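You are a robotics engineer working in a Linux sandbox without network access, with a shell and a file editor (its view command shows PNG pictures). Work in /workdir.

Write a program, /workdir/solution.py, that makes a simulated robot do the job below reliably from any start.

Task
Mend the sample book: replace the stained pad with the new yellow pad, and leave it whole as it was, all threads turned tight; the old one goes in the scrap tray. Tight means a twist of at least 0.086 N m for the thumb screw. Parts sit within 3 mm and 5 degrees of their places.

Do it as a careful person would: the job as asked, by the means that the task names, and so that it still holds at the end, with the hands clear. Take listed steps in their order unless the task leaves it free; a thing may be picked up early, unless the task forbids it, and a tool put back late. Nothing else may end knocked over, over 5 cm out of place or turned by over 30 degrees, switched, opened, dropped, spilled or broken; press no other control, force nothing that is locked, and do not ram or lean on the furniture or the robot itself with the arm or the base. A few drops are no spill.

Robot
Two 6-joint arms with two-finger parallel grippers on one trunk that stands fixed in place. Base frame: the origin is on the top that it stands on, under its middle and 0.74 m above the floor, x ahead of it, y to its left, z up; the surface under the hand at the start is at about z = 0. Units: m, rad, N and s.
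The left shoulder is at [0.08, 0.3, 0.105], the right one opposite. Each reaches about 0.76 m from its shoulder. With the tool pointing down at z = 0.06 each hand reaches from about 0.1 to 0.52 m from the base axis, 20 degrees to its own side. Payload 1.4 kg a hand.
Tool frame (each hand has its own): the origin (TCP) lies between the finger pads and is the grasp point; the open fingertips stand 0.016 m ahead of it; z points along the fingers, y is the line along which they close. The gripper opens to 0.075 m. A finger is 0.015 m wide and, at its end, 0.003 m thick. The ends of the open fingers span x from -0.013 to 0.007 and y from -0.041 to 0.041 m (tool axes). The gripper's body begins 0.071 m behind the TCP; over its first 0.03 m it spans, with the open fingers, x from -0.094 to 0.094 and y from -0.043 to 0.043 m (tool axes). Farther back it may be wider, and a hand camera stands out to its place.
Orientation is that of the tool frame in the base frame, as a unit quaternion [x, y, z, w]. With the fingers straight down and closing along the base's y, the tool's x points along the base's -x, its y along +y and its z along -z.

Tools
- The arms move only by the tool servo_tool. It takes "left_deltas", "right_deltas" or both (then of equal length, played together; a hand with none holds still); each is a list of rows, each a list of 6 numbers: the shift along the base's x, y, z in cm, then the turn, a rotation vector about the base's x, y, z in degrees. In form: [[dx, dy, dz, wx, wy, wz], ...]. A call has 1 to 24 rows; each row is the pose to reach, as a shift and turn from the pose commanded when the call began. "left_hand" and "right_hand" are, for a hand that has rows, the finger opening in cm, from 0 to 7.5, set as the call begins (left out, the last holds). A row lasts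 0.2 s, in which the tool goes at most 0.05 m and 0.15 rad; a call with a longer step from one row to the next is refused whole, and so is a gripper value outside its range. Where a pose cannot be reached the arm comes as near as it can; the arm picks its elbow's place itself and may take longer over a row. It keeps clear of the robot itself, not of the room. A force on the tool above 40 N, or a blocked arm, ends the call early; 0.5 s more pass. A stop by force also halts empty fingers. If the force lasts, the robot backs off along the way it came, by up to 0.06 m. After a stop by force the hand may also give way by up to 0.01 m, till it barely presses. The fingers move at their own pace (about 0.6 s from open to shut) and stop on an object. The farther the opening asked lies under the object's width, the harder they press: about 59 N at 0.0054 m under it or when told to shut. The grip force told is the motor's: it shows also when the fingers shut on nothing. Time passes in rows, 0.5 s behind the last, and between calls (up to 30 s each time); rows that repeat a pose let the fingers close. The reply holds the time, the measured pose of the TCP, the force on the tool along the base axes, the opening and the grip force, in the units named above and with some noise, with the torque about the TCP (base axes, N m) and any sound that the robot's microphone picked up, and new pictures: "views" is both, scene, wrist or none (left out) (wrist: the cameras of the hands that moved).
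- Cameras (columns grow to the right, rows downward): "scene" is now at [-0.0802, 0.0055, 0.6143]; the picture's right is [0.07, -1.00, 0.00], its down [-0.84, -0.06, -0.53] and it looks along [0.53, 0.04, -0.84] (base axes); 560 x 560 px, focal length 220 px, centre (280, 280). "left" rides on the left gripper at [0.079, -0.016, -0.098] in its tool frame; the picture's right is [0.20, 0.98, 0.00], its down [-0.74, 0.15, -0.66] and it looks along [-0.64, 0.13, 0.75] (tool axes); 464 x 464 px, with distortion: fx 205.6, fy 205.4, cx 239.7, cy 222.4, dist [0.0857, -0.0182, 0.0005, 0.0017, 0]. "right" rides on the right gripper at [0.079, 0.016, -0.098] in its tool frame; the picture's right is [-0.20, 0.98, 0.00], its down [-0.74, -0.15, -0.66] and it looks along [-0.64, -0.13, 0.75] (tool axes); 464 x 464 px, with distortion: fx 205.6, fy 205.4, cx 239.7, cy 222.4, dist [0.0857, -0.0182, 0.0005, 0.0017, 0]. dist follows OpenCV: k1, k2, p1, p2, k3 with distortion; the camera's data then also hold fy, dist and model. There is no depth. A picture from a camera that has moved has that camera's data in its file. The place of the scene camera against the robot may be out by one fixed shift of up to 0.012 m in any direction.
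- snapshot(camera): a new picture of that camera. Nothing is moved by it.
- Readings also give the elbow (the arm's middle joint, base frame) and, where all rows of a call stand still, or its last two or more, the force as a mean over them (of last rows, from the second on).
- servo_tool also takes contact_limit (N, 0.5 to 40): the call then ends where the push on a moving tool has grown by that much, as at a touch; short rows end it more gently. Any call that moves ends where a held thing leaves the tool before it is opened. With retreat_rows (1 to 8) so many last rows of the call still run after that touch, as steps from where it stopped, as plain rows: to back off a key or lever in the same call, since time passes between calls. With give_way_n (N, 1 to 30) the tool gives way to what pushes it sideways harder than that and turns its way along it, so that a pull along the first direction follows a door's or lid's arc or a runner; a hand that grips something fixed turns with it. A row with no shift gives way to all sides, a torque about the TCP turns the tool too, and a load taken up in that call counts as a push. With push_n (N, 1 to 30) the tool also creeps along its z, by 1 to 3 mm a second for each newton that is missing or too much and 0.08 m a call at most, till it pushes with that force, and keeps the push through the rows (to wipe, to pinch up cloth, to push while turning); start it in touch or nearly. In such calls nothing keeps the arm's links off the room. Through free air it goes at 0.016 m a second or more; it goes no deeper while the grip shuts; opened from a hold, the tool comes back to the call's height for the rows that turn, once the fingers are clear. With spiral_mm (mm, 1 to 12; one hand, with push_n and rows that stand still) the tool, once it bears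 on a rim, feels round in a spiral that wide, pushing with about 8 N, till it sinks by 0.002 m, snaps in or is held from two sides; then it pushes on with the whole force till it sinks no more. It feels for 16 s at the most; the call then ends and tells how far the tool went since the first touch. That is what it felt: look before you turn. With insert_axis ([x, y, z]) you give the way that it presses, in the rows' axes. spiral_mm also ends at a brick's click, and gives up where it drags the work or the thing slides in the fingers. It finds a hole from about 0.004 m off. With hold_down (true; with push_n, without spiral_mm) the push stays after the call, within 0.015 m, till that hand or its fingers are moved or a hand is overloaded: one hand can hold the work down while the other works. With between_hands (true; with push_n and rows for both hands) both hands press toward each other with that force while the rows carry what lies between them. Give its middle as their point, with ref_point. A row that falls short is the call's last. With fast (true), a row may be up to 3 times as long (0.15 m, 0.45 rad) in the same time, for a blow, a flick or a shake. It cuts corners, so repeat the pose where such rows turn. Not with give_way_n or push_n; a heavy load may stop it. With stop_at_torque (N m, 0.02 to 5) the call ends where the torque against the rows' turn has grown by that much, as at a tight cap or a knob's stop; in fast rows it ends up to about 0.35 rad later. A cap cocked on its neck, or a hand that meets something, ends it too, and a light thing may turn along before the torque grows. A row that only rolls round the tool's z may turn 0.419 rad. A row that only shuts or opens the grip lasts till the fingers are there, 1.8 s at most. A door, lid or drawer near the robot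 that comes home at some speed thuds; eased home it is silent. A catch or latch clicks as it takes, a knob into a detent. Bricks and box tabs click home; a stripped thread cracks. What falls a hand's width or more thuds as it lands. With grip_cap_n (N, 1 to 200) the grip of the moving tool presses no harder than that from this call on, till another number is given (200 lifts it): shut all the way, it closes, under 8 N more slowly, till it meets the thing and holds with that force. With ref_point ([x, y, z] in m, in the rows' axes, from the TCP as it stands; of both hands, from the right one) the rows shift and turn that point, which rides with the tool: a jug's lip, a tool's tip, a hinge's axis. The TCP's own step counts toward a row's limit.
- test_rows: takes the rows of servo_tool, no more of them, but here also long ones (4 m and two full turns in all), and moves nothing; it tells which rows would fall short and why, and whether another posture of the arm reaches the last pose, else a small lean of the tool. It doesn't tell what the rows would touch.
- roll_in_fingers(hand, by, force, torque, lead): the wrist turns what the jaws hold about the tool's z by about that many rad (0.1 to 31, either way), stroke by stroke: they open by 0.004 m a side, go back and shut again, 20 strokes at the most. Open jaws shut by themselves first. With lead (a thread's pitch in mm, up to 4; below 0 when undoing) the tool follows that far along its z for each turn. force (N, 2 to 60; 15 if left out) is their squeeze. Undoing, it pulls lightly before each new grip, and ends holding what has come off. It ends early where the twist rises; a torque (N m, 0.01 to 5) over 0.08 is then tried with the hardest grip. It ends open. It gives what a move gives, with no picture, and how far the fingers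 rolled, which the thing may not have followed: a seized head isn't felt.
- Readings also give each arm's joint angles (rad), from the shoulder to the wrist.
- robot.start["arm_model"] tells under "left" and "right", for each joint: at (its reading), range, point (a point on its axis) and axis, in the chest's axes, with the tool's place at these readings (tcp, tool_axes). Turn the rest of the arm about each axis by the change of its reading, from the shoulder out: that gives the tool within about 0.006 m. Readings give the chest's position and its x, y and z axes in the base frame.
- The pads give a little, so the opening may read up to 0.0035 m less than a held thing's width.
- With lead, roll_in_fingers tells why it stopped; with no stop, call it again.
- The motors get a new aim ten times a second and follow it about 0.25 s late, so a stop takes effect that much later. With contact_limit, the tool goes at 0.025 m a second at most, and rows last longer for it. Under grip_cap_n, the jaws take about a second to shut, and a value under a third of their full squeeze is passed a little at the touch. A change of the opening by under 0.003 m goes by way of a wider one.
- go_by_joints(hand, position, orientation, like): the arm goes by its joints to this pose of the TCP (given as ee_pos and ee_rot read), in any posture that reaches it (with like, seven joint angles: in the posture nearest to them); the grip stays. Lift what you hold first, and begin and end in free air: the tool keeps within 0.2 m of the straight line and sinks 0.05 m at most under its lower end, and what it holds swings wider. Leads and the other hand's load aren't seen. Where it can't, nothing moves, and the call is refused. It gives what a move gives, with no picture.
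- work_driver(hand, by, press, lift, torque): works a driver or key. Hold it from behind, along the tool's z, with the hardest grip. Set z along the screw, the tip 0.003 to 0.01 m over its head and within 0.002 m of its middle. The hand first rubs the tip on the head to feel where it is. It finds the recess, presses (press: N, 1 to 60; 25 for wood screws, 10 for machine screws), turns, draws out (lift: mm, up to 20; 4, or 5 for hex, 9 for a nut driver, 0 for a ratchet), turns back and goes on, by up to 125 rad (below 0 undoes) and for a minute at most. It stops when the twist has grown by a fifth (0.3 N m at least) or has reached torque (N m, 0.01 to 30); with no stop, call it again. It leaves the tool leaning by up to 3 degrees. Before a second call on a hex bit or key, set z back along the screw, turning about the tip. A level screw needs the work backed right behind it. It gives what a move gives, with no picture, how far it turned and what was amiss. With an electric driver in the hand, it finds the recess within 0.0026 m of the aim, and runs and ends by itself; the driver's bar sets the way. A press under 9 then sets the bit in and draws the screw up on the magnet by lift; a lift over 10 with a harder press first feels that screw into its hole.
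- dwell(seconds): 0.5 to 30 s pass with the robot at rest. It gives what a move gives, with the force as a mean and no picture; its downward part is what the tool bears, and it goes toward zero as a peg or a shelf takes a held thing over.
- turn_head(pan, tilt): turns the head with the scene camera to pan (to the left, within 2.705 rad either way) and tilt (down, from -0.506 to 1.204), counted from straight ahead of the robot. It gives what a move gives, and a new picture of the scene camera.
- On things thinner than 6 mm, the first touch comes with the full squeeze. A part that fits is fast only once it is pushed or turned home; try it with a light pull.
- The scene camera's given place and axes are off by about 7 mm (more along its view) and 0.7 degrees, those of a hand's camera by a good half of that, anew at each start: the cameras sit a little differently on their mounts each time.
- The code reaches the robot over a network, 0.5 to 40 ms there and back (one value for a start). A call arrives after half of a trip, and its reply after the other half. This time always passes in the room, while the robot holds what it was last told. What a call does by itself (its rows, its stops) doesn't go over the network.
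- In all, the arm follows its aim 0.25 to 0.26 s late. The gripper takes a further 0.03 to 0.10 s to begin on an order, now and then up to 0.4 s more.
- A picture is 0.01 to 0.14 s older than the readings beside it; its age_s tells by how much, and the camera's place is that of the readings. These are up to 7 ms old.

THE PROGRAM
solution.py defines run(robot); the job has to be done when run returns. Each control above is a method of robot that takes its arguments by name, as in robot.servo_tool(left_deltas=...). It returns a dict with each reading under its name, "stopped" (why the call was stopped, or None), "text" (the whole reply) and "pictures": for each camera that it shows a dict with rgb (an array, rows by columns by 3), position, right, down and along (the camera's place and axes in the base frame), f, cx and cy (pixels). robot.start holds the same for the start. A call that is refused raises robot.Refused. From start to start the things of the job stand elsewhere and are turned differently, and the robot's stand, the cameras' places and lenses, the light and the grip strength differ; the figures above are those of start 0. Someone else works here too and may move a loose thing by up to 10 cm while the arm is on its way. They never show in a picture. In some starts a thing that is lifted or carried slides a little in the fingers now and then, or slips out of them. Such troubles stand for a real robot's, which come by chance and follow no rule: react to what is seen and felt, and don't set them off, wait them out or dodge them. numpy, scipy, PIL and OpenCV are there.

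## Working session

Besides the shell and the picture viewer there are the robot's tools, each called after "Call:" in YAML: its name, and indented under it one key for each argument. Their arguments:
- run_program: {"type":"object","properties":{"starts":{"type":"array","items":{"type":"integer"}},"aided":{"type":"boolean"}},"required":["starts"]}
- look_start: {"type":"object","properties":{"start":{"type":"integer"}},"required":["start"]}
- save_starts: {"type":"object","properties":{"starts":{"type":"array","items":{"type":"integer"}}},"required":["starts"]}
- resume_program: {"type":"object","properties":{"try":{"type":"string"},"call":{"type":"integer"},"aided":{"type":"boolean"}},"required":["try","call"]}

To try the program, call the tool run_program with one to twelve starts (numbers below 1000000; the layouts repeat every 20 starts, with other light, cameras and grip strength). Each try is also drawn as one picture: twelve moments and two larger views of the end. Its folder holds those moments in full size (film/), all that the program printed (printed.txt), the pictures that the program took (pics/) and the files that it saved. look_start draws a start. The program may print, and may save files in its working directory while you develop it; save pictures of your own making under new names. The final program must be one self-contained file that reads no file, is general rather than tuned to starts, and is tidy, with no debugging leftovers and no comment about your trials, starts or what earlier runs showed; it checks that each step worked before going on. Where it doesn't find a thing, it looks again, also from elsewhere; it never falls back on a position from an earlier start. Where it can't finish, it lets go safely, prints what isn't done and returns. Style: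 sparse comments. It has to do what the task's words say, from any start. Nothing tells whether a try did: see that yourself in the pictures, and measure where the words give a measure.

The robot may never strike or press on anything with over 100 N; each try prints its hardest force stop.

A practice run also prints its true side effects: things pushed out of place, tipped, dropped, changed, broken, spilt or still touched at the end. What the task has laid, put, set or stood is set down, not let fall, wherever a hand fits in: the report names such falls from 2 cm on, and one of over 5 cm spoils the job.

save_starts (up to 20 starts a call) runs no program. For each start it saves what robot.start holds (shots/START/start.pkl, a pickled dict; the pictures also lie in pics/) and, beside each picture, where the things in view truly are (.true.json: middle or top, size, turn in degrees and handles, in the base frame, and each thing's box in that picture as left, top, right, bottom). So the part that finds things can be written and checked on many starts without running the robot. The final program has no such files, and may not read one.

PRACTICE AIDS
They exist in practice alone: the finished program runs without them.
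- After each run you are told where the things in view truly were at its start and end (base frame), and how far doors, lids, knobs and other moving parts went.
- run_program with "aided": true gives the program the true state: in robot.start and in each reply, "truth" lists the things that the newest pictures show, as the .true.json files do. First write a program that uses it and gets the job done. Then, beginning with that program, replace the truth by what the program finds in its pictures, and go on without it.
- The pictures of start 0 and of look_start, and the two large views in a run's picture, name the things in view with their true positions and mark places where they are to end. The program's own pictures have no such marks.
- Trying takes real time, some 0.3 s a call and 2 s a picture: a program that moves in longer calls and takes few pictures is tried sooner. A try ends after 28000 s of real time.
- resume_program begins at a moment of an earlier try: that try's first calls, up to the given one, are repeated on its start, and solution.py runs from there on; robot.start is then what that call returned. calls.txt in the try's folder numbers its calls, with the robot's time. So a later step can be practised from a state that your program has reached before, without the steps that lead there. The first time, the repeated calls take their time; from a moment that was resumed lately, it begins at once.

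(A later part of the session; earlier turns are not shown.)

Call:
run_program:
  starts: [402,404,406,408,409,412,413,414,415,416,419,420]

```text
start 402: the program ran to its end; ended at 1145 s after 703 calls; force stops 0; side effects: none; picture: runs/039_start402/film.png
truly, at the start (base frame, m): blue pad middle [0.332, 0.023, 0.02], turned -90.0 degrees; green pad middle [0.332, 0.023, 0.029], turned -90.0 degrees; yellow pad middle [0.272, 0.248, 0.025], turned -90.0 degrees; titled cover middle [0.332, 0.023, 0.045], turned -90.0 degrees; thumb screw middle [0.347, 0.078, 0.049], turned -90.0 degrees; thumb screw middle [0.347, -0.032, 0.049], turned -90.0 degrees; stained pad middle [0.332, 0.023, 0.038], turned -90.0 degrees; scrap tray top [0.277, -0.202, 0.016], turned -90.0 degrees; scrap tray middle [0.277, -0.202, 0.023], turned -90.0 degrees; grey work board middle [0.357, 0.023, 0.012], turned -90.0 degrees; leaflet middle [0.637, 0.113, 0.133], turned -87.0 degrees; back cover middle [0.332, 0.023, 0.029], turned -90.0 degrees; blue paste cloth middle [0.282, -0.62, 0.027], its own corners [[0.344, -0.62, 0.015], [0.302, -0.696, 0.006], [0.351, -0.654, 0.006], [0.242, -0.529, 0.001]], 20% lying open; rag tray middle [0.387, -0.632, 0.007], turned -90.0 degrees; yellow duster middle [0.514, -0.643, 0.024], its own corners [[0.421, -0.615, 0.007], [0.455, -0.665, 0.006], [0.565, -0.721, 0.006], [0.52, -0.542, 0.016]], 25% lying open
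truly, at the end (base frame, m): blue pad middle [0.332, 0.023, 0.02], turned -90.0 degrees; green pad middle [0.332, 0.023, 0.029], turned -90.0 degrees; yellow pad middle [0.331, 0.024, 0.038], turned -90.0 degrees; titled cover middle [0.332, 0.024, 0.045], turned -91.0 degrees; thumb screw middle [0.347, 0.078, 0.049], turned 15.0 degrees; thumb screw middle [0.347, -0.032, 0.049], turned -36.0 degrees; stained pad middle [0.277, -0.203, 0.021], turned -90.0 degrees; scrap tray top [0.277, -0.202, 0.016], turned -90.0 degrees; scrap tray middle [0.277, -0.202, 0.023], turned -90.0 degrees; blue paste cloth middle [0.282, -0.62, 0.027], its own corners [[0.344, -0.62, 0.015], [0.302, -0.696, 0.006], [0.351, -0.654, 0.006], [0.242, -0.529, 0.001]], 20% lying open; rag tray middle [0.387, -0.632, 0.007], turned -90.0 degrees; back cover middle [0.332, 0.023, 0.029], turned -90.0 degrees; grey work board middle [0.357, 0.023, 0.012], turned -90.0 degrees; yellow duster middle [0.514, -0.643, 0.024], its own corners [[0.421, -0.615, 0.007], [0.455, -0.665, 0.006], [0.565, -0.721, 0.006], [0.52, -0.542, 0.016]], 25% lying open; leaflet middle [0.637, 0.113, 0.133], turned -87.0 degrees
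The sample book is mended.

start 404: the program ran to its end; ended at 1122 s after 694 calls; force stops 0; side effects: none; picture: runs/039_start404/film.png
truly, at the start (base frame, m): blue pad middle [0.332, 0.073, 0.02], turned -90.0 degrees; green pad middle [0.332, 0.073, 0.029], turned -90.0 degrees; yellow pad middle [0.272, 0.298, 0.025], turned -90.0 degrees; titled cover middle [0.332, 0.073, 0.045], turned -90.0 degrees; thumb screw middle [0.347, 0.128, 0.049], turned -90.0 degrees; thumb screw middle [0.347, 0.018, 0.049], turned -90.0 degrees; stained pad middle [0.332, 0.073, 0.038], turned -90.0 degrees; scrap tray top [0.277, -0.152, 0.016], turned -90.0 degrees; scrap tray middle [0.277, -0.152, 0.023], turned -90.0 degrees; grey work board middle [0.357, 0.073, 0.012], turned -90.0 degrees; back cover middle [0.332, 0.073, 0.029], turned -90.0 degrees; rag tray middle [0.387, -0.582, 0.007], turned -90.0 degrees; blue paste cloth middle [0.282, -0.57, 0.027], its own corners [[0.344, -0.57, 0.015], [0.302, -0.646, 0.006], [0.351, -0.604, 0.006], [0.242, -0.479, 0.001]], 20% lying open; leaflet middle [0.641, 0.073, 0.133], turned -90.0 degrees; yellow duster middle [0.514, -0.593, 0.024], its own corners [[0.421, -0.565, 0.007], [0.455, -0.615, 0.006], [0.565, -0.671, 0.006], [0.52, -0.492, 0.016]], 25% lying open
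truly, at the end (base frame, m): blue pad middle [0.332, 0.073, 0.02], turned -90.0 degrees; green pad middle [0.333, 0.073, 0.029], turned -90.0 degrees; yellow pad middle [0.332, 0.074, 0.038], turned -90.0 degrees; titled cover middle [0.332, 0.074, 0.045], turned -91.0 degrees; thumb screw middle [0.347, 0.128, 0.049], turned 7.0 degrees; thumb screw middle [0.347, 0.018, 0.049], turned 14.0 degrees; stained pad middle [0.277, -0.152, 0.021], turned -90.0 degrees; scrap tray top [0.277, -0.152, 0.016], turned -90.0 degrees; scrap tray middle [0.277, -0.152, 0.023], turned -90.0 degrees; blue paste cloth middle [0.282, -0.57, 0.027], its own corners [[0.344, -0.57, 0.015], [0.302, -0.646, 0.006], [0.351, -0.604, 0.006], [0.242, -0.479, 0.001]], 20% lying open; rag tray middle [0.387, -0.582, 0.007], turned -90.0 degrees; back cover middle [0.332, 0.073, 0.029], turned -90.0 degrees; grey work board middle [0.357, 0.073, 0.012], turned -90.0 degrees; yellow duster middle [0.514, -0.593, 0.024], its own corners [[0.421, -0.565, 0.007], [0.455, -0.615, 0.006], [0.565, -0.671, 0.006], [0.52, -0.492, 0.016]], 25% lying open; leaflet middle [0.641, 0.073, 0.133], turned -90.0 degrees
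Trouble: the new pad slipped out of the fingers.
The sample book is mended.

start 406: the program ran to its end; ended at 1067 s after 673 calls; force stops 0; side effects: none; picture: runs/039_start406/film.png
truly, at the start (base frame, m): blue pad middle [0.332, 0.073, 0.02], turned -90.0 degrees; green pad middle [0.332, 0.073, 0.029], turned -90.0 degrees; yellow pad middle [0.272, 0.298, 0.025], turned -90.0 degrees; titled cover middle [0.332, 0.073, 0.045], turned -90.0 degrees; thumb screw middle [0.347, 0.128, 0.049], turned -90.0 degrees; thumb screw middle [0.347, 0.018, 0.049], turned -90.0 degrees; stained pad middle [0.332, 0.073, 0.038], turned -90.0 degrees; scrap tray top [0.277, -0.152, 0.016], turned -90.0 degrees; scrap tray middle [0.277, -0.152, 0.023], turned -90.0 degrees; grey work board middle [0.357, 0.073, 0.012], turned -90.0 degrees; back cover middle [0.332, 0.073, 0.029], turned -90.0 degrees; leaflet middle [0.645, 0.097, 0.133], turned -89.0 degrees; rag tray middle [0.387, -0.582, 0.007], turned -90.0 degrees; blue paste cloth middle [0.282, -0.57, 0.027], its own corners [[0.344, -0.57, 0.015], [0.302, -0.646, 0.006], [0.351, -0.604, 0.006], [0.242, -0.479, 0.001]], 20% lying open; yellow duster middle [0.514, -0.593, 0.024], its own corners [[0.421, -0.565, 0.007], [0.455, -0.615, 0.006], [0.565, -0.671, 0.006], [0.52, -0.492, 0.016]], 25% lying open
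truly, at the end (base frame, m): blue pad middle [0.332, 0.073, 0.02], turned -90.0 degrees; green pad middle [0.332, 0.073, 0.029], turned -90.0 degrees; yellow pad middle [0.331, 0.073, 0.038], turned -90.0 degrees; titled cover middle [0.331, 0.073, 0.045], turned -90.0 degrees; thumb screw middle [0.347, 0.128, 0.049], turned 10.0 degrees; thumb screw middle [0.346, 0.018, 0.049], turned -4.0 degrees; stained pad middle [0.277, -0.15, 0.021], turned -90.0 degrees; scrap tray top [0.277, -0.152, 0.016], turned -90.0 degrees; scrap tray middle [0.277, -0.152, 0.023], turned -90.0 degrees; blue paste cloth middle [0.282, -0.57, 0.027], its own corners [[0.344, -0.57, 0.015], [0.302, -0.646, 0.006], [0.351, -0.604, 0.006], [0.242, -0.479, 0.001]], 20% lying open; rag tray middle [0.387, -0.582, 0.007], turned -90.0 degrees; back cover middle [0.332, 0.073, 0.029], turned -90.0 degrees; grey work board middle [0.357, 0.073, 0.012], turned -90.0 degrees; yellow duster middle [0.514, -0.593, 0.024], its own corners [[0.421, -0.565, 0.007], [0.455, -0.615, 0.006], [0.565, -0.671, 0.006], [0.52, -0.492, 0.016]], 25% lying open; leaflet middle [0.645, 0.097, 0.133], turned -89.0 degrees
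The sample book is mended.

start 408: the program ran to its end; ended at 1115 s after 685 calls; force stops 0; side effects: none; picture: runs/039_start408/film.png
truly, at the start (base frame, m): blue pad middle [0.332, 0.023, 0.02], turned -90.0 degrees; green pad middle [0.332, 0.023, 0.029], turned -90.0 degrees; yellow pad middle [0.272, 0.248, 0.025], turned -90.0 degrees; titled cover middle [0.332, 0.023, 0.045], turned -90.0 degrees; thumb screw middle [0.347, 0.078, 0.049], turned -90.0 degrees; thumb screw middle [0.347, -0.032, 0.049], turned -90.0 degrees; stained pad middle [0.332, 0.023, 0.038], turned -90.0 degrees; scrap tray top [0.277, -0.202, 0.016], turned -90.0 degrees; scrap tray middle [0.277, -0.202, 0.023], turned -90.0 degrees; grey work board middle [0.357, 0.023, 0.012], turned -90.0 degrees; back cover middle [0.332, 0.023, 0.029], turned -90.0 degrees; blue paste cloth middle [0.282, -0.62, 0.027], its own corners [[0.344, -0.62, 0.015], [0.302, -0.696, 0.006], [0.351, -0.654, 0.006], [0.242, -0.529, 0.001]], 20% lying open; rag tray middle [0.387, -0.632, 0.007], turned -90.0 degrees; leaflet middle [0.648, -0.016, 0.133], turned -91.0 degrees; yellow duster middle [0.514, -0.643, 0.024], its own corners [[0.421, -0.615, 0.007], [0.455, -0.665, 0.006], [0.565, -0.721, 0.006], [0.52, -0.542, 0.016]], 25% lying open
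truly, at the end (base frame, m): blue pad middle [0.333, 0.023, 0.02], turned -91.0 degrees; green pad middle [0.333, 0.023, 0.029], turned -91.0 degrees; yellow pad middle [0.333, 0.024, 0.038], turned -90.0 degrees; titled cover middle [0.333, 0.023, 0.045], turned -90.0 degrees; thumb screw middle [0.348, 0.078, 0.049], turned 13.0 degrees; thumb screw middle [0.347, -0.032, 0.049], turned -19.0 degrees; stained pad middle [0.278, -0.203, 0.021], turned -90.0 degrees; scrap tray top [0.277, -0.202, 0.016], turned -90.0 degrees; scrap tray middle [0.277, -0.202, 0.023], turned -90.0 degrees; blue paste cloth middle [0.282, -0.62, 0.027], its own corners [[0.344, -0.62, 0.015], [0.302, -0.696, 0.006], [0.351, -0.654, 0.006], [0.242, -0.529, 0.001]], 20% lying open; rag tray middle [0.387, -0.632, 0.007], turned -90.0 degrees; back cover middle [0.332, 0.023, 0.029], turned -90.0 degrees; grey work board middle [0.357, 0.023, 0.012], turned -90.0 degrees; yellow duster middle [0.514, -0.643, 0.024], its own corners [[0.421, -0.615, 0.007], [0.455, -0.665, 0.006], [0.565, -0.721, 0.006], [0.52, -0.542, 0.016]], 25% lying open
The sample book is mended.

start 409: the program ran to its end; ended at 1110 s after 680 calls; force stops 0; side effects: none; picture: runs/039_start409/film.png
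truly, at the start (base frame, m): blue pad middle [0.332, 0.073, 0.02], turned -90.0 degrees; green pad middle [0.332, 0.073, 0.029], turned -90.0 degrees; yellow pad middle [0.272, 0.298, 0.025], turned -90.0 degrees; titled cover middle [0.332, 0.073, 0.045], turned -90.0 degrees; thumb screw middle [0.347, 0.128, 0.049], turned -90.0 degrees; thumb screw middle [0.347, 0.018, 0.049], turned -90.0 degrees; stained pad middle [0.332, 0.073, 0.038], turned -90.0 degrees; scrap tray top [0.277, -0.152, 0.016], turned -90.0 degrees; scrap tray middle [0.277, -0.152, 0.023], turned -90.0 degrees; grey work board middle [0.357, 0.073, 0.012], turned -90.0 degrees; back cover middle [0.332, 0.073, 0.029], turned -90.0 degrees; rag tray middle [0.387, -0.582, 0.007], turned -90.0 degrees; blue paste cloth middle [0.282, -0.57, 0.027], its own corners [[0.344, -0.57, 0.015], [0.302, -0.646, 0.006], [0.351, -0.604, 0.006], [0.242, -0.479, 0.001]], 20% lying open; yellow duster middle [0.514, -0.593, 0.024], its own corners [[0.421, -0.565, 0.007], [0.455, -0.615, 0.006], [0.565, -0.671, 0.006], [0.52, -0.492, 0.016]], 25% lying open; leaflet middle [0.635, 0.018, 0.133], turned -93.0 degrees
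truly, at the end (base frame, m): blue pad middle [0.332, 0.073, 0.02], turned -90.0 degrees; green pad middle [0.332, 0.073, 0.029], turned -90.0 degrees; yellow pad middle [0.331, 0.074, 0.038], turned -90.0 degrees; titled cover middle [0.332, 0.073, 0.045], turned -90.0 degrees; thumb screw middle [0.347, 0.128, 0.049], turned 13.0 degrees; thumb screw middle [0.346, 0.018, 0.049], turned 7.0 degrees; stained pad middle [0.276, -0.152, 0.021], turned -90.0 degrees; scrap tray top [0.277, -0.152, 0.016], turned -90.0 degrees; scrap tray middle [0.277, -0.152, 0.023], turned -90.0 degrees; blue paste cloth middle [0.282, -0.57, 0.027], its own corners [[0.344, -0.57, 0.015], [0.302, -0.646, 0.006], [0.351, -0.604, 0.006], [0.242, -0.479, 0.001]], 20% lying open; rag tray middle [0.387, -0.582, 0.007], turned -90.0 degrees; back cover middle [0.332, 0.073, 0.029], turned -90.0 degrees; grey work board middle [0.357, 0.073, 0.012], turned -90.0 degrees; yellow duster middle [0.514, -0.593, 0.024], its own corners [[0.421, -0.565, 0.007], [0.455, -0.615, 0.006], [0.565, -0.671, 0.006], [0.52, -0.492, 0.016]], 25% lying open
Trouble: the cover slipped out of the fingers.
The sample book is mended.

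start 412: the program ran to its end; ended at 1171 s after 754 calls; force stops 0; side effects: none; picture: runs/039_start412/film.png
truly, at the start (base frame, m): blue pad middle [0.332, 0.023, 0.02], turned -90.0 degrees; green pad middle [0.332, 0.023, 0.029], turned -90.0 degrees; yellow pad middle [0.272, 0.248, 0.025], turned -90.0 degrees; titled cover middle [0.332, 0.023, 0.045], turned -90.0 degrees; thumb screw middle [0.347, 0.078, 0.049], turned -90.0 degrees; thumb screw middle [0.347, -0.032, 0.049], turned -90.0 degrees; stained pad middle [0.332, 0.023, 0.038], turned -90.0 degrees; scrap tray top [0.277, -0.202, 0.016], turned -90.0 degrees; scrap tray middle [0.277, -0.202, 0.023], turned -90.0 degrees; grey work board middle [0.357, 0.023, 0.012], turned -90.0 degrees; back cover middle [0.332, 0.023, 0.029], turned -90.0 degrees; leaflet middle [0.627, 0.059, 0.133], turned -90.0 degrees; blue paste cloth middle [0.282, -0.62, 0.027], its own corners [[0.344, -0.62, 0.015], [0.302, -0.696, 0.006], [0.351, -0.654, 0.006], [0.242, -0.529, 0.001]], 20% lying open; rag tray middle [0.387, -0.632, 0.007], turned -90.0 degrees; yellow duster middle [0.514, -0.643, 0.024], its own corners [[0.421, -0.615, 0.007], [0.455, -0.665, 0.006], [0.565, -0.721, 0.006], [0.52, -0.542, 0.016]], 25% lying open
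truly, at the end (base frame, m): blue pad middle [0.333, 0.024, 0.02], turned -90.0 degrees; green pad middle [0.333, 0.024, 0.029], turned -90.0 degrees; yellow pad middle [0.332, 0.024, 0.038], turned -90.0 degrees; titled cover middle [0.332, 0.023, 0.045], turned -91.0 degrees; thumb screw middle [0.347, 0.078, 0.049], turned 7.0 degrees; thumb screw middle [0.347, -0.032, 0.049], turned 15.0 degrees; stained pad middle [0.278, -0.203, 0.021], turned -90.0 degrees; scrap tray top [0.277, -0.202, 0.016], turned -90.0 degrees; scrap tray middle [0.277, -0.202, 0.023], turned -90.0 degrees; blue paste cloth middle [0.282, -0.62, 0.027], its own corners [[0.344, -0.62, 0.015], [0.302, -0.696, 0.006], [0.351, -0.654, 0.006], [0.242, -0.529, 0.001]], 20% lying open; rag tray middle [0.387, -0.632, 0.007], turned -90.0 degrees; back cover middle [0.332, 0.023, 0.029], turned -90.0 degrees; grey work board middle [0.357, 0.023, 0.012], turned -90.0 degrees; yellow duster middle [0.514, -0.643, 0.024], its own corners [[0.421, -0.615, 0.007], [0.455, -0.665, 0.006], [0.565, -0.721, 0.006], [0.52, -0.542, 0.016]], 25% lying open
The sample book is mended.

start 413: the program ran to its end; ended at 1161 s after 736 calls; force stops 0; side effects: none; picture: runs/039_start413/film.png
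truly, at the start (base frame, m): blue pad middle [0.332, -0.027, 0.02], turned -90.0 degrees; green pad middle [0.332, -0.027, 0.029], turned -90.0 degrees; yellow pad middle [0.272, 0.198, 0.025], turned -90.0 degrees; titled cover middle [0.332, -0.027, 0.045], turned -90.0 degrees; thumb screw middle [0.347, 0.028, 0.049], turned -90.0 degrees; thumb screw middle [0.347, -0.082, 0.049], turned -90.0 degrees; stained pad middle [0.332, -0.027, 0.038], turned -90.0 degrees; scrap tray top [0.277, -0.252, 0.016], turned -90.0 degrees; scrap tray middle [0.277, -0.252, 0.023], turned -90.0 degrees; grey work board middle [0.357, -0.027, 0.012], turned -90.0 degrees; back cover middle [0.332, -0.027, 0.029], turned -90.0 degrees; leaflet middle [0.636, -0.038, 0.133], turned -93.0 degrees; blue paste cloth middle [0.282, -0.67, 0.027], its own corners [[0.344, -0.67, 0.015], [0.302, -0.746, 0.006], [0.351, -0.704, 0.006], [0.242, -0.579, 0.001]], 20% lying open; rag tray middle [0.387, -0.682, 0.007], turned -90.0 degrees; yellow duster middle [0.514, -0.693, 0.024], its own corners [[0.421, -0.665, 0.007], [0.455, -0.715, 0.006], [0.565, -0.771, 0.006], [0.52, -0.592, 0.016]], 25% lying open
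truly, at the end (base frame, m): blue pad middle [0.333, -0.027, 0.02], turned -90.0 degrees; green pad middle [0.333, -0.027, 0.029], turned -90.0 degrees; yellow pad middle [0.332, -0.026, 0.038], turned -91.0 degrees; titled cover middle [0.332, -0.026, 0.045], turned -91.0 degrees; thumb screw middle [0.348, 0.028, 0.049], turned 7.0 degrees; thumb screw middle [0.347, -0.082, 0.049], turned 9.0 degrees; stained pad middle [0.278, -0.251, 0.021], turned -90.0 degrees; scrap tray top [0.277, -0.252, 0.016], turned -90.0 degrees; scrap tray middle [0.277, -0.252, 0.023], turned -90.0 degrees; blue paste cloth middle [0.282, -0.67, 0.027], its own corners [[0.344, -0.67, 0.015], [0.302, -0.746, 0.006], [0.351, -0.704, 0.006], [0.242, -0.579, 0.001]], 20% lying open; back cover middle [0.332, -0.027, 0.029], turned -90.0 degrees; grey work board middle [0.357, -0.027, 0.012], turned -90.0 degrees; rag tray middle [0.387, -0.682, 0.007], turned -90.0 degrees; yellow duster middle [0.514, -0.693, 0.024], its own corners [[0.421, -0.665, 0.007], [0.455, -0.715, 0.006], [0.565, -0.771, 0.006], [0.52, -0.592, 0.016]], 25% lying open
The sample book is mended.

start 414: the program ran to its end; ended at 1142 s after 686 calls; force stops 0; side effects: none; picture: runs/039_start414/film.png
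truly, at the start (base frame, m): blue pad middle [0.332, 0.023, 0.02], turned -90.0 degrees; green pad middle [0.332, 0.023, 0.029], turned -90.0 degrees; yellow pad middle [0.272, 0.248, 0.025], turned -90.0 degrees; titled cover middle [0.332, 0.023, 0.045], turned -90.0 degrees; thumb screw middle [0.347, 0.078, 0.049], turned -90.0 degrees; thumb screw middle [0.347, -0.032, 0.049], turned -90.0 degrees; stained pad middle [0.332, 0.023, 0.038], turned -90.0 degrees; scrap tray top [0.277, -0.202, 0.016], turned -90.0 degrees; scrap tray middle [0.277, -0.202, 0.023], turned -90.0 degrees; grey work board middle [0.357, 0.023, 0.012], turned -90.0 degrees; back cover middle [0.332, 0.023, 0.029], turned -90.0 degrees; leaflet middle [0.63, 0.017, 0.133], turned -92.0 degrees; blue paste cloth middle [0.282, -0.62, 0.027], its own corners [[0.344, -0.62, 0.015], [0.302, -0.696, 0.006], [0.351, -0.654, 0.006], [0.242, -0.529, 0.001]], 20% lying open; rag tray middle [0.387, -0.632, 0.007], turned -90.0 degrees; yellow duster middle [0.514, -0.643, 0.024], its own corners [[0.421, -0.615, 0.007], [0.455, -0.665, 0.006], [0.565, -0.721, 0.006], [0.52, -0.542, 0.016]], 25% lying open
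truly, at the end (base frame, m): blue pad middle [0.332, 0.022, 0.02], turned -90.0 degrees; green pad middle [0.332, 0.022, 0.029], turned -90.0 degrees; yellow pad middle [0.332, 0.023, 0.038], turned -91.0 degrees; titled cover middle [0.333, 0.023, 0.045], turned -91.0 degrees; thumb screw middle [0.347, 0.077, 0.049], turned 15.0 degrees; thumb screw middle [0.347, -0.033, 0.049], turned 12.0 degrees; stained pad middle [0.278, -0.203, 0.021], turned -90.0 degrees; scrap tray top [0.277, -0.202, 0.016], turned -90.0 degrees; scrap tray middle [0.277, -0.202, 0.023], turned -90.0 degrees; blue paste cloth middle [0.282, -0.62, 0.027], its own corners [[0.344, -0.62, 0.015], [0.302, -0.696, 0.006], [0.351, -0.654, 0.006], [0.242, -0.529, 0.001]], 20% lying open; rag tray middle [0.387, -0.632, 0.007], turned -90.0 degrees; back cover middle [0.332, 0.023, 0.029], turned -90.0 degrees; grey work board middle [0.357, 0.023, 0.012], turned -90.0 degrees; yellow duster middle [0.514, -0.643, 0.024], its own corners [[0.421, -0.615, 0.007], [0.455, -0.665, 0.006], [0.565, -0.721, 0.006], [0.52, -0.542, 0.016]], 25% lying open
Trouble: the left arm was stopped (stopped in row 5 (left hand): the held thing left the tool; the commanded pose is now the measured one).
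The sample book is mended.

start 415: the program ran to its end; ended at 1150 s after 735 calls; force stops 0; side effects: none; picture: runs/039_start415/film.png
truly, at the start (base frame, m): blue pad middle [0.282, 0.023, 0.02], turned -90.0 degrees; green pad middle [0.282, 0.023, 0.029], turned -90.0 degrees; yellow pad middle [0.222, 0.248, 0.025], turned -90.0 degrees; titled cover middle [0.282, 0.023, 0.045], turned -90.0 degrees; thumb screw middle [0.297, 0.078, 0.049], turned -90.0 degrees; thumb screw middle [0.297, -0.032, 0.049], turned -90.0 degrees; stained pad middle [0.282, 0.023, 0.038], turned -90.0 degrees; scrap tray top [0.227, -0.202, 0.016], turned -90.0 degrees; scrap tray middle [0.227, -0.202, 0.023], turned -90.0 degrees; grey work board middle [0.307, 0.023, 0.012], turned -90.0 degrees; back cover middle [0.282, 0.023, 0.029], turned -90.0 degrees; leaflet middle [0.581, 0.028, 0.133], turned -93.0 degrees; rag tray middle [0.337, -0.632, 0.007], turned -90.0 degrees; yellow duster middle [0.464, -0.643, 0.024], its own corners [[0.371, -0.615, 0.007], [0.405, -0.665, 0.006], [0.515, -0.721, 0.006], [0.47, -0.542, 0.016]], 25% lying open; blue paste cloth middle [0.232, -0.62, 0.027], its own corners [[0.294, -0.62, 0.015], [0.252, -0.696, 0.006], [0.301, -0.654, 0.006], [0.192, -0.529, 0.001]], 20% lying open
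truly, at the end (base frame, m): blue pad middle [0.282, 0.023, 0.02], turned -90.0 degrees; green pad middle [0.282, 0.023, 0.029], turned -90.0 degrees; yellow pad middle [0.281, 0.023, 0.038], turned -91.0 degrees; titled cover middle [0.281, 0.024, 0.045], turned -91.0 degrees; thumb screw middle [0.297, 0.078, 0.049], turned 18.0 degrees; thumb screw middle [0.296, -0.032, 0.049], turned -8.0 degrees; stained pad middle [0.227, -0.202, 0.021], turned -90.0 degrees; scrap tray top [0.227, -0.202, 0.016], turned -90.0 degrees; scrap tray middle [0.227, -0.202, 0.023], turned -90.0 degrees; blue paste cloth middle [0.232, -0.62, 0.027], its own corners [[0.294, -0.62, 0.015], [0.252, -0.696, 0.006], [0.301, -0.654, 0.006], [0.192, -0.529, 0.001]], 20% lying open; rag tray middle [0.337, -0.632, 0.007], turned -90.0 degrees; back cover middle [0.282, 0.023, 0.029], turned -90.0 degrees; grey work board middle [0.307, 0.023, 0.012], turned -90.0 degrees; yellow duster middle [0.464, -0.643, 0.024], its own corners [[0.371, -0.615, 0.007], [0.405, -0.665, 0.006], [0.515, -0.721, 0.006], [0.47, -0.542, 0.016]], 25% lying open; leaflet middle [0.581, 0.028, 0.133], turned -93.0 degrees
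The sample book is mended.

start 416: the program ran to its end; ended at 1236 s after 755 calls; force stops 0; side effects: none; picture: runs/039_start416/film.png
truly, at the start (base frame, m): blue pad middle [0.332, -0.027, 0.02], turned -90.0 degrees; green pad middle [0.332, -0.027, 0.029], turned -90.0 degrees; yellow pad middle [0.272, 0.198, 0.025], turned -90.0 degrees; titled cover middle [0.332, -0.027, 0.045], turned -90.0 degrees; thumb screw middle [0.347, 0.028, 0.049], turned -90.0 degrees; thumb screw middle [0.347, -0.082, 0.049], turned -90.0 degrees; stained pad middle [0.332, -0.027, 0.038], turned -90.0 degrees; scrap tray top [0.277, -0.252, 0.016], turned -90.0 degrees; scrap tray middle [0.277, -0.252, 0.023], turned -90.0 degrees; grey work board middle [0.357, -0.027, 0.012], turned -90.0 degrees; back cover middle [0.332, -0.027, 0.029], turned -90.0 degrees; leaflet middle [0.638, -0.052, 0.133], turned -93.0 degrees; blue paste cloth middle [0.282, -0.67, 0.027], its own corners [[0.344, -0.67, 0.015], [0.302, -0.746, 0.006], [0.351, -0.704, 0.006], [0.242, -0.579, 0.001]], 20% lying open; rag tray middle [0.387, -0.682, 0.007], turned -90.0 degrees; yellow duster middle [0.514, -0.693, 0.024], its own corners [[0.421, -0.665, 0.007], [0.455, -0.715, 0.006], [0.565, -0.771, 0.006], [0.52, -0.592, 0.016]], 25% lying open
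truly, at the end (base frame, m): blue pad middle [0.332, -0.028, 0.02], turned -91.0 degrees; green pad middle [0.332, -0.028, 0.029], turned -91.0 degrees; yellow pad middle [0.333, -0.027, 0.038], turned -90.0 degrees; titled cover middle [0.333, -0.027, 0.045], turned -90.0 degrees; thumb screw middle [0.347, 0.027, 0.049], turned 19.0 degrees; thumb screw middle [0.347, -0.083, 0.049], turned 11.0 degrees; stained pad middle [0.277, -0.252, 0.021], turned -90.0 degrees; scrap tray top [0.277, -0.252, 0.016], turned -90.0 degrees; scrap tray middle [0.277, -0.252, 0.023], turned -90.0 degrees; blue paste cloth middle [0.282, -0.67, 0.027], its own corners [[0.344, -0.67, 0.015], [0.302, -0.746, 0.006], [0.351, -0.704, 0.006], [0.242, -0.579, 0.001]], 20% lying open; back cover middle [0.332, -0.027, 0.029], turned -90.0 degrees; grey work board middle [0.357, -0.027, 0.012], turned -90.0 degrees; rag tray middle [0.387, -0.682, 0.007], turned -90.0 degrees; yellow duster middle [0.514, -0.693, 0.024], its own corners [[0.421, -0.665, 0.007], [0.455, -0.715, 0.006], [0.565, -0.771, 0.006], [0.52, -0.592, 0.016]], 25% lying open
Trouble: the new pad slipped out of the fingers.
Trouble: the cover slipped out of the fingers.
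The sample book is mended.

start 419: the program ran to its end; ended at 1093 s after 687 calls; force stops 0; side effects: none; picture: runs/039_start419/film.png
truly, at the start (base frame, m): blue pad middle [0.332, 0.073, 0.02], turned -90.0 degrees; green pad middle [0.332, 0.073, 0.029], turned -90.0 degrees; yellow pad middle [0.272, 0.298, 0.025], turned -90.0 degrees; titled cover middle [0.332, 0.073, 0.045], turned -90.0 degrees; thumb screw middle [0.347, 0.128, 0.049], turned -90.0 degrees; thumb screw middle [0.347, 0.018, 0.049], turned -90.0 degrees; stained pad middle [0.332, 0.073, 0.038], turned -90.0 degrees; scrap tray top [0.277, -0.152, 0.016], turned -90.0 degrees; scrap tray middle [0.277, -0.152, 0.023], turned -90.0 degrees; grey work board middle [0.357, 0.073, 0.012], turned -90.0 degrees; back cover middle [0.332, 0.073, 0.029], turned -90.0 degrees; rag tray middle [0.387, -0.582, 0.007], turned -90.0 degrees; blue paste cloth middle [0.282, -0.57, 0.027], its own corners [[0.344, -0.57, 0.015], [0.302, -0.646, 0.006], [0.351, -0.604, 0.006], [0.242, -0.479, 0.001]], 20% lying open; leaflet middle [0.635, 0.062, 0.133], turned -86.0 degrees; yellow duster middle [0.514, -0.593, 0.024], its own corners [[0.421, -0.565, 0.007], [0.455, -0.615, 0.006], [0.565, -0.671, 0.006], [0.52, -0.492, 0.016]], 25% lying open
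truly, at the end (base frame, m): blue pad middle [0.332, 0.073, 0.02], turned -90.0 degrees; green pad middle [0.332, 0.073, 0.029], turned -90.0 degrees; yellow pad middle [0.331, 0.074, 0.038], turned -91.0 degrees; titled cover middle [0.332, 0.074, 0.045], turned -91.0 degrees; thumb screw middle [0.347, 0.128, 0.049], turned 13.0 degrees; thumb screw middle [0.346, 0.018, 0.049], turned 1.0 degrees; stained pad middle [0.278, -0.152, 0.021], turned -90.0 degrees; scrap tray top [0.277, -0.152, 0.016], turned -90.0 degrees; blue paste cloth middle [0.282, -0.57, 0.027], its own corners [[0.344, -0.57, 0.015], [0.302, -0.646, 0.006], [0.351, -0.604, 0.006], [0.242, -0.479, 0.001]], 20% lying open; scrap tray middle [0.277, -0.152, 0.023], turned -90.0 degrees; rag tray middle [0.387, -0.582, 0.007], turned -90.0 degrees; back cover middle [0.332, 0.073, 0.029], turned -90.0 degrees; grey work board middle [0.357, 0.073, 0.012], turned -90.0 degrees; yellow duster middle [0.514, -0.593, 0.024], its own corners [[0.421, -0.565, 0.007], [0.455, -0.615, 0.006], [0.565, -0.671, 0.006], [0.52, -0.492, 0.016]], 25% lying open; leaflet middle [0.635, 0.062, 0.133], turned -86.0 degrees
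The sample book is mended.

start 420: the program ran to its end; ended at 1166 s after 762 calls; force stops 0; side effects: none; picture: runs/039_start420/film.png
truly, at the start (base frame, m): blue pad middle [0.332, 0.023, 0.02], turned -90.0 degrees; green pad middle [0.332, 0.023, 0.029], turned -90.0 degrees; yellow pad middle [0.272, 0.248, 0.025], turned -90.0 degrees; titled cover middle [0.332, 0.023, 0.045], turned -90.0 degrees; thumb screw middle [0.347, 0.078, 0.049], turned -90.0 degrees; thumb screw middle [0.347, -0.032, 0.049], turned -90.0 degrees; stained pad middle [0.332, 0.023, 0.038], turned -90.0 degrees; scrap tray top [0.277, -0.202, 0.016], turned -90.0 degrees; scrap tray middle [0.277, -0.202, 0.023], turned -90.0 degrees; leaflet middle [0.635, 0.119, 0.133], turned -92.0 degrees; grey work board middle [0.357, 0.023, 0.012], turned -90.0 degrees; back cover middle [0.332, 0.023, 0.029], turned -90.0 degrees; blue paste cloth middle [0.282, -0.62, 0.027], its own corners [[0.344, -0.62, 0.015], [0.302, -0.696, 0.006], [0.351, -0.654, 0.006], [0.242, -0.529, 0.001]], 20% lying open; rag tray middle [0.387, -0.632, 0.007], turned -90.0 degrees; yellow duster middle [0.514, -0.643, 0.024], its own corners [[0.421, -0.615, 0.007], [0.455, -0.665, 0.006], [0.565, -0.721, 0.006], [0.52, -0.542, 0.016]], 25% lying open
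truly, at the end (base frame, m): blue pad middle [0.332, 0.023, 0.02], turned -90.0 degrees; green pad middle [0.332, 0.023, 0.029], turned -90.0 degrees; yellow pad middle [0.332, 0.024, 0.038], turned -90.0 degrees; titled cover middle [0.333, 0.024, 0.045], turned -90.0 degrees; thumb screw middle [0.348, 0.078, 0.049], turned 15.0 degrees; thumb screw middle [0.347, -0.032, 0.049], turned -3.0 degrees; stained pad middle [0.277, -0.203, 0.021], turned -91.0 degrees; scrap tray top [0.277, -0.202, 0.016], turned -90.0 degrees; scrap tray middle [0.277, -0.202, 0.023], turned -90.0 degrees; blue paste cloth middle [0.282, -0.62, 0.027], its own corners [[0.344, -0.62, 0.015], [0.302, -0.696, 0.006], [0.351, -0.654, 0.006], [0.242, -0.529, 0.001]], 20% lying open; rag tray middle [0.387, -0.632, 0.007], turned -90.0 degrees; back cover middle [0.332, 0.023, 0.029], turned -90.0 degrees; grey work board middle [0.357, 0.023, 0.012], turned -90.0 degrees; yellow duster middle [0.514, -0.643, 0.024], its own corners [[0.421, -0.615, 0.007], [0.455, -0.665, 0.006], [0.565, -0.721, 0.006], [0.52, -0.542, 0.016]], 25% lying open; leaflet middle [0.635, 0.119, 0.133], turned -92.0 degrees
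The sample book is mended.
```

```bash
cd /workdir; cmp solution.py old/final_039.py && echo same; ls runs/039_start402 runs/039_start402/film; tail -25 runs/039_start402/calls.txt | cut -c1-260; echo; for s in 404 409 414 416; do echo == $s; cat runs/039_start$s/printed.txt; grep -n -i "left the tool\|thud\|stopp" runs/039_start$s/calls.txt | cut -c1-240; done
```

```text
same
runs/039_start402:
calls.txt
film
film.png
pics
printed.txt
solution.py

runs/039_start402/film:
00_0s.png
01_40s.png
02_88s.png
03_130s.png
04_185s.png
05_296s.png
06_408s.png
07_588s.png
08_689s.png
09_808s.png
10_997s.png
11_1145s.png
679 1103.2 s servo_tool
680 1106.6 s servo_tool
681 1106.6 s snapshot
682 1108.2 s servo_tool
683 1109.9 s servo_tool
684 1114.1 s servo_tool
685 1115.0 s servo_tool
686 1118.4 s servo_tool
687 1118.4 s snapshot
688 1119.9 s servo_tool
689 1121.7 s servo_tool
690 1123.2 s servo_tool
691 1124.9 s servo_tool
692 1126.5 s servo_tool
693 1128.0 s servo_tool
694 1129.7 s servo_tool
695 1131.2 s servo_tool
696 1132.8 s servo_tool
697 1133.7 s servo_tool
698 1135.9 s servo_tool
699 1136.8 s servo_tool
700 1136.8 s snapshot
701 1139.3 s servo_tool
702 1143.9 s servo_tool
703 1145.0 s servo_tool

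== 404
Trouble: the new pad slipped out of the fingers.
The sample book is mended.
== 409
Trouble: the cover slipped out of the fingers.
The sample book is mended.
== 414
Trouble: the left arm was stopped (stopped in row 5 (left hand): the held thing left the tool; the commanded pose is now the measured one).
The sample book is mended.
== 416
Trouble: the new pad slipped out of the fingers.
Trouble: the cover slipped out of the fingers.
The sample book is mended.
```

View /workdir/runs/039_start416/film.png

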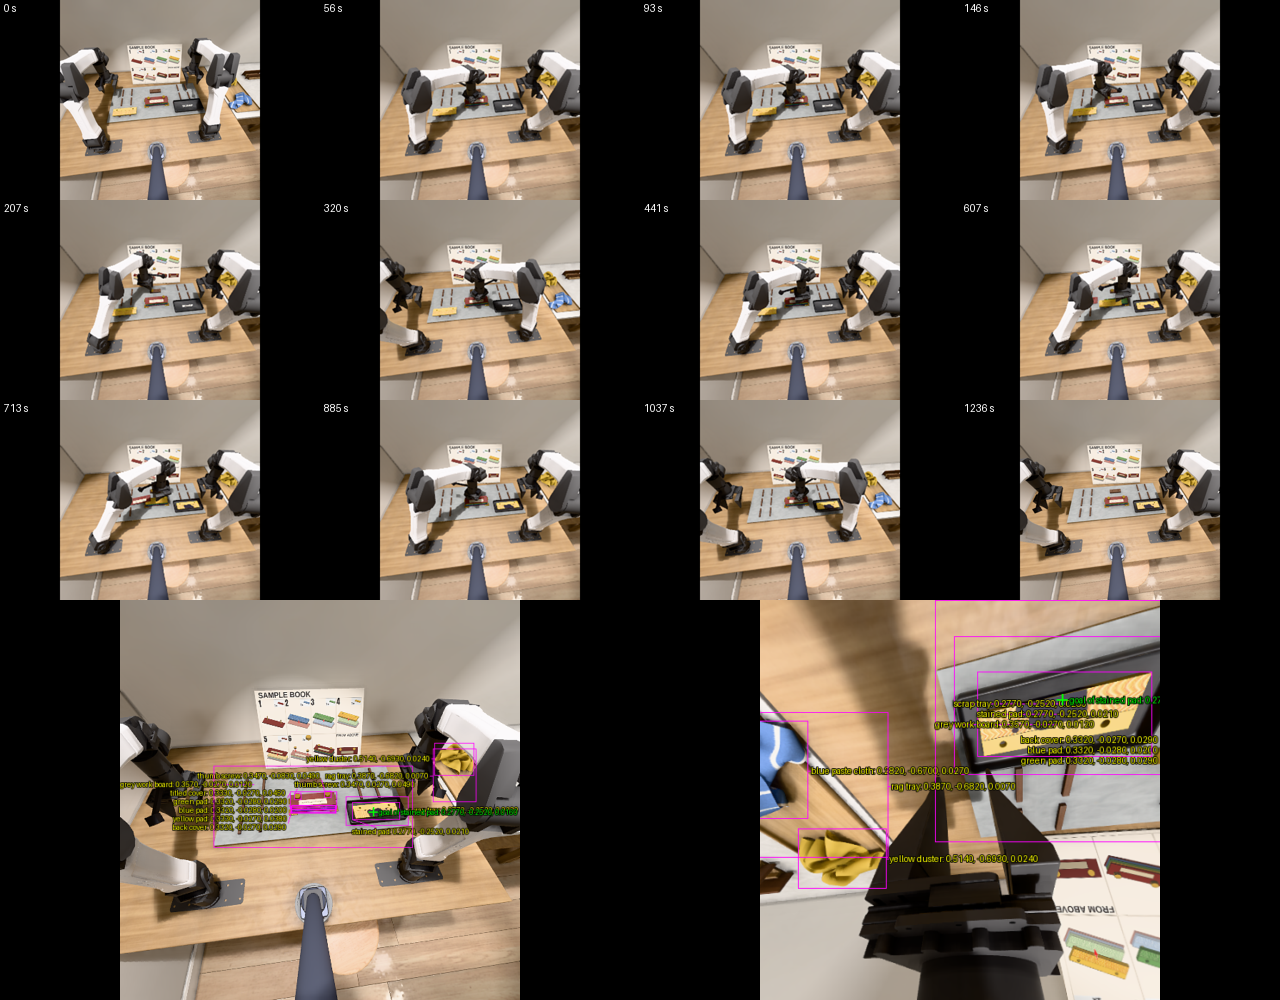

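```bash
cd /workdir; head -24 solution.py; echo ...; grep -n "#" solution.py | cut -c1-170; echo; grep -n "print(\|^import\|^from\|np.load\|imread\|imwrite\|truth" solution.py; cmp solution.py runs/039_start420/solution.py && echo "same as the file that ran"
```

```text
"""Mends the sample book: screws out, cover off, stained pad to scrap, new pad on, cover on, screws tight.

All poses are 4x4 matrices in the frame of the work board: origin under the middle of the book, x toward the screws'
side, z up from the table. The hand cameras are fitted to a model of the board, which corrects the arms' readings.
"""
from itertools import product

import cv2
import numpy as np
from scipy.linalg import block_diag
from scipy.optimize import linprog
from scipy.spatial import ConvexHull
from scipy.spatial.transform import Rotation

MM = 1e-3
DEG = np.pi / 180
UP = np.array([0., 0., 1.])


# ---------------------------------------------------------------- geometry

def rot(v):
    return cv2.Rodrigues(np.asarray(v, float))[0]

...
20:# ---------------------------------------------------------------- geometry
100:# ---------------------------------------------------------------- models of the things
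246:# Sections through a finger (tool axes, mm): z, front x, back x, thickness.
269:# Edges of a finger as its camera sees them (tool axes, mm, y from the gripping face) and the points taken on each.
275:# ---------------------------------------------------------------- seeing
277:# how far an edge is sought, and the misfit that counts as usual (px), stage by stage
282:TIPS = (-1.1, -0.9, 0.3, 0.8, 1.1)      # cosines of the tilt that part upside down, lying, leaning and standing
618:        fade = (0.11 - light).clip(0.1)         # colours pale toward the brightness of the lit board
712:# ---------------------------------------------------------------- moving
715:FRICTION = np.array([7, 19, 17, 13, 15, 13]) * 1e-3     # rad by which each joint trails its command
716:DROOP = np.array([0, 3, 3.5, 0, 0, 0]) * 1e-3           # rad by which it rests below its command
717:PULSE = np.array([9, 35, 23, 14, 17, 16]) * 1e-3        # rad of a one-row pulse at which it breaks loose
718:COARSE = np.array([75, 60, 150, 18, 18, 18])            # per rad: how much rather the other joints make a correction
719:PLAY = 0.003                                            # rad of backlash to either side, at a guess
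995:# ---------------------------------------------------------------- keeping track
1002:TRUSTED = 0.4               # share of the expected edges that a picture must show for its fit to count
1123:# ---------------------------------------------------------------- the job
1125:CLEAR = 92 * MM             # height of the TCP at which the empty fingers pass over everything
1126:CARRY = 54 * MM             # height of the underside of a carried thing
1127:HOLD = 21.5 * MM            # of the TCP over the collar of a gripped screw
1128:SQUEEZE = 26                # N; the fingers slip on a screw's head at about 0.011 N m for each newton
1129:TIGHT = 0.12                # N m over the wrist's own friction
1133:# where a hole is sought in turn (mm along and across the camera's view, which judges distance worst)
1272:            # a little past its place, for the posts have play in the pads
1425:        # the strokes without a test end short of the thread's end, so the screw is never left loose in the post
1479:            # the touch on the block tells how low the screw hangs in the fingers
1596:            if left > depth + 2 * MM:       # a touch this high shows that the screw has slid down in the fingers

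6:from itertools import product
8:import cv2
9:import numpy as np
10:from scipy.linalg import block_diag
11:from scipy.optimize import linprog
12:from scipy.spatial import ConvexHull
13:from scipy.spatial.transform import Rotation
1800:                print(f'Trouble: {trouble}.')
1813:                print(f'Trouble: {trouble}.')
1832:    print('Not done: ' + '; '.join(step[0] for step in steps) + '.' if steps else 'The sample book is mended.')
same as the file that ran
```

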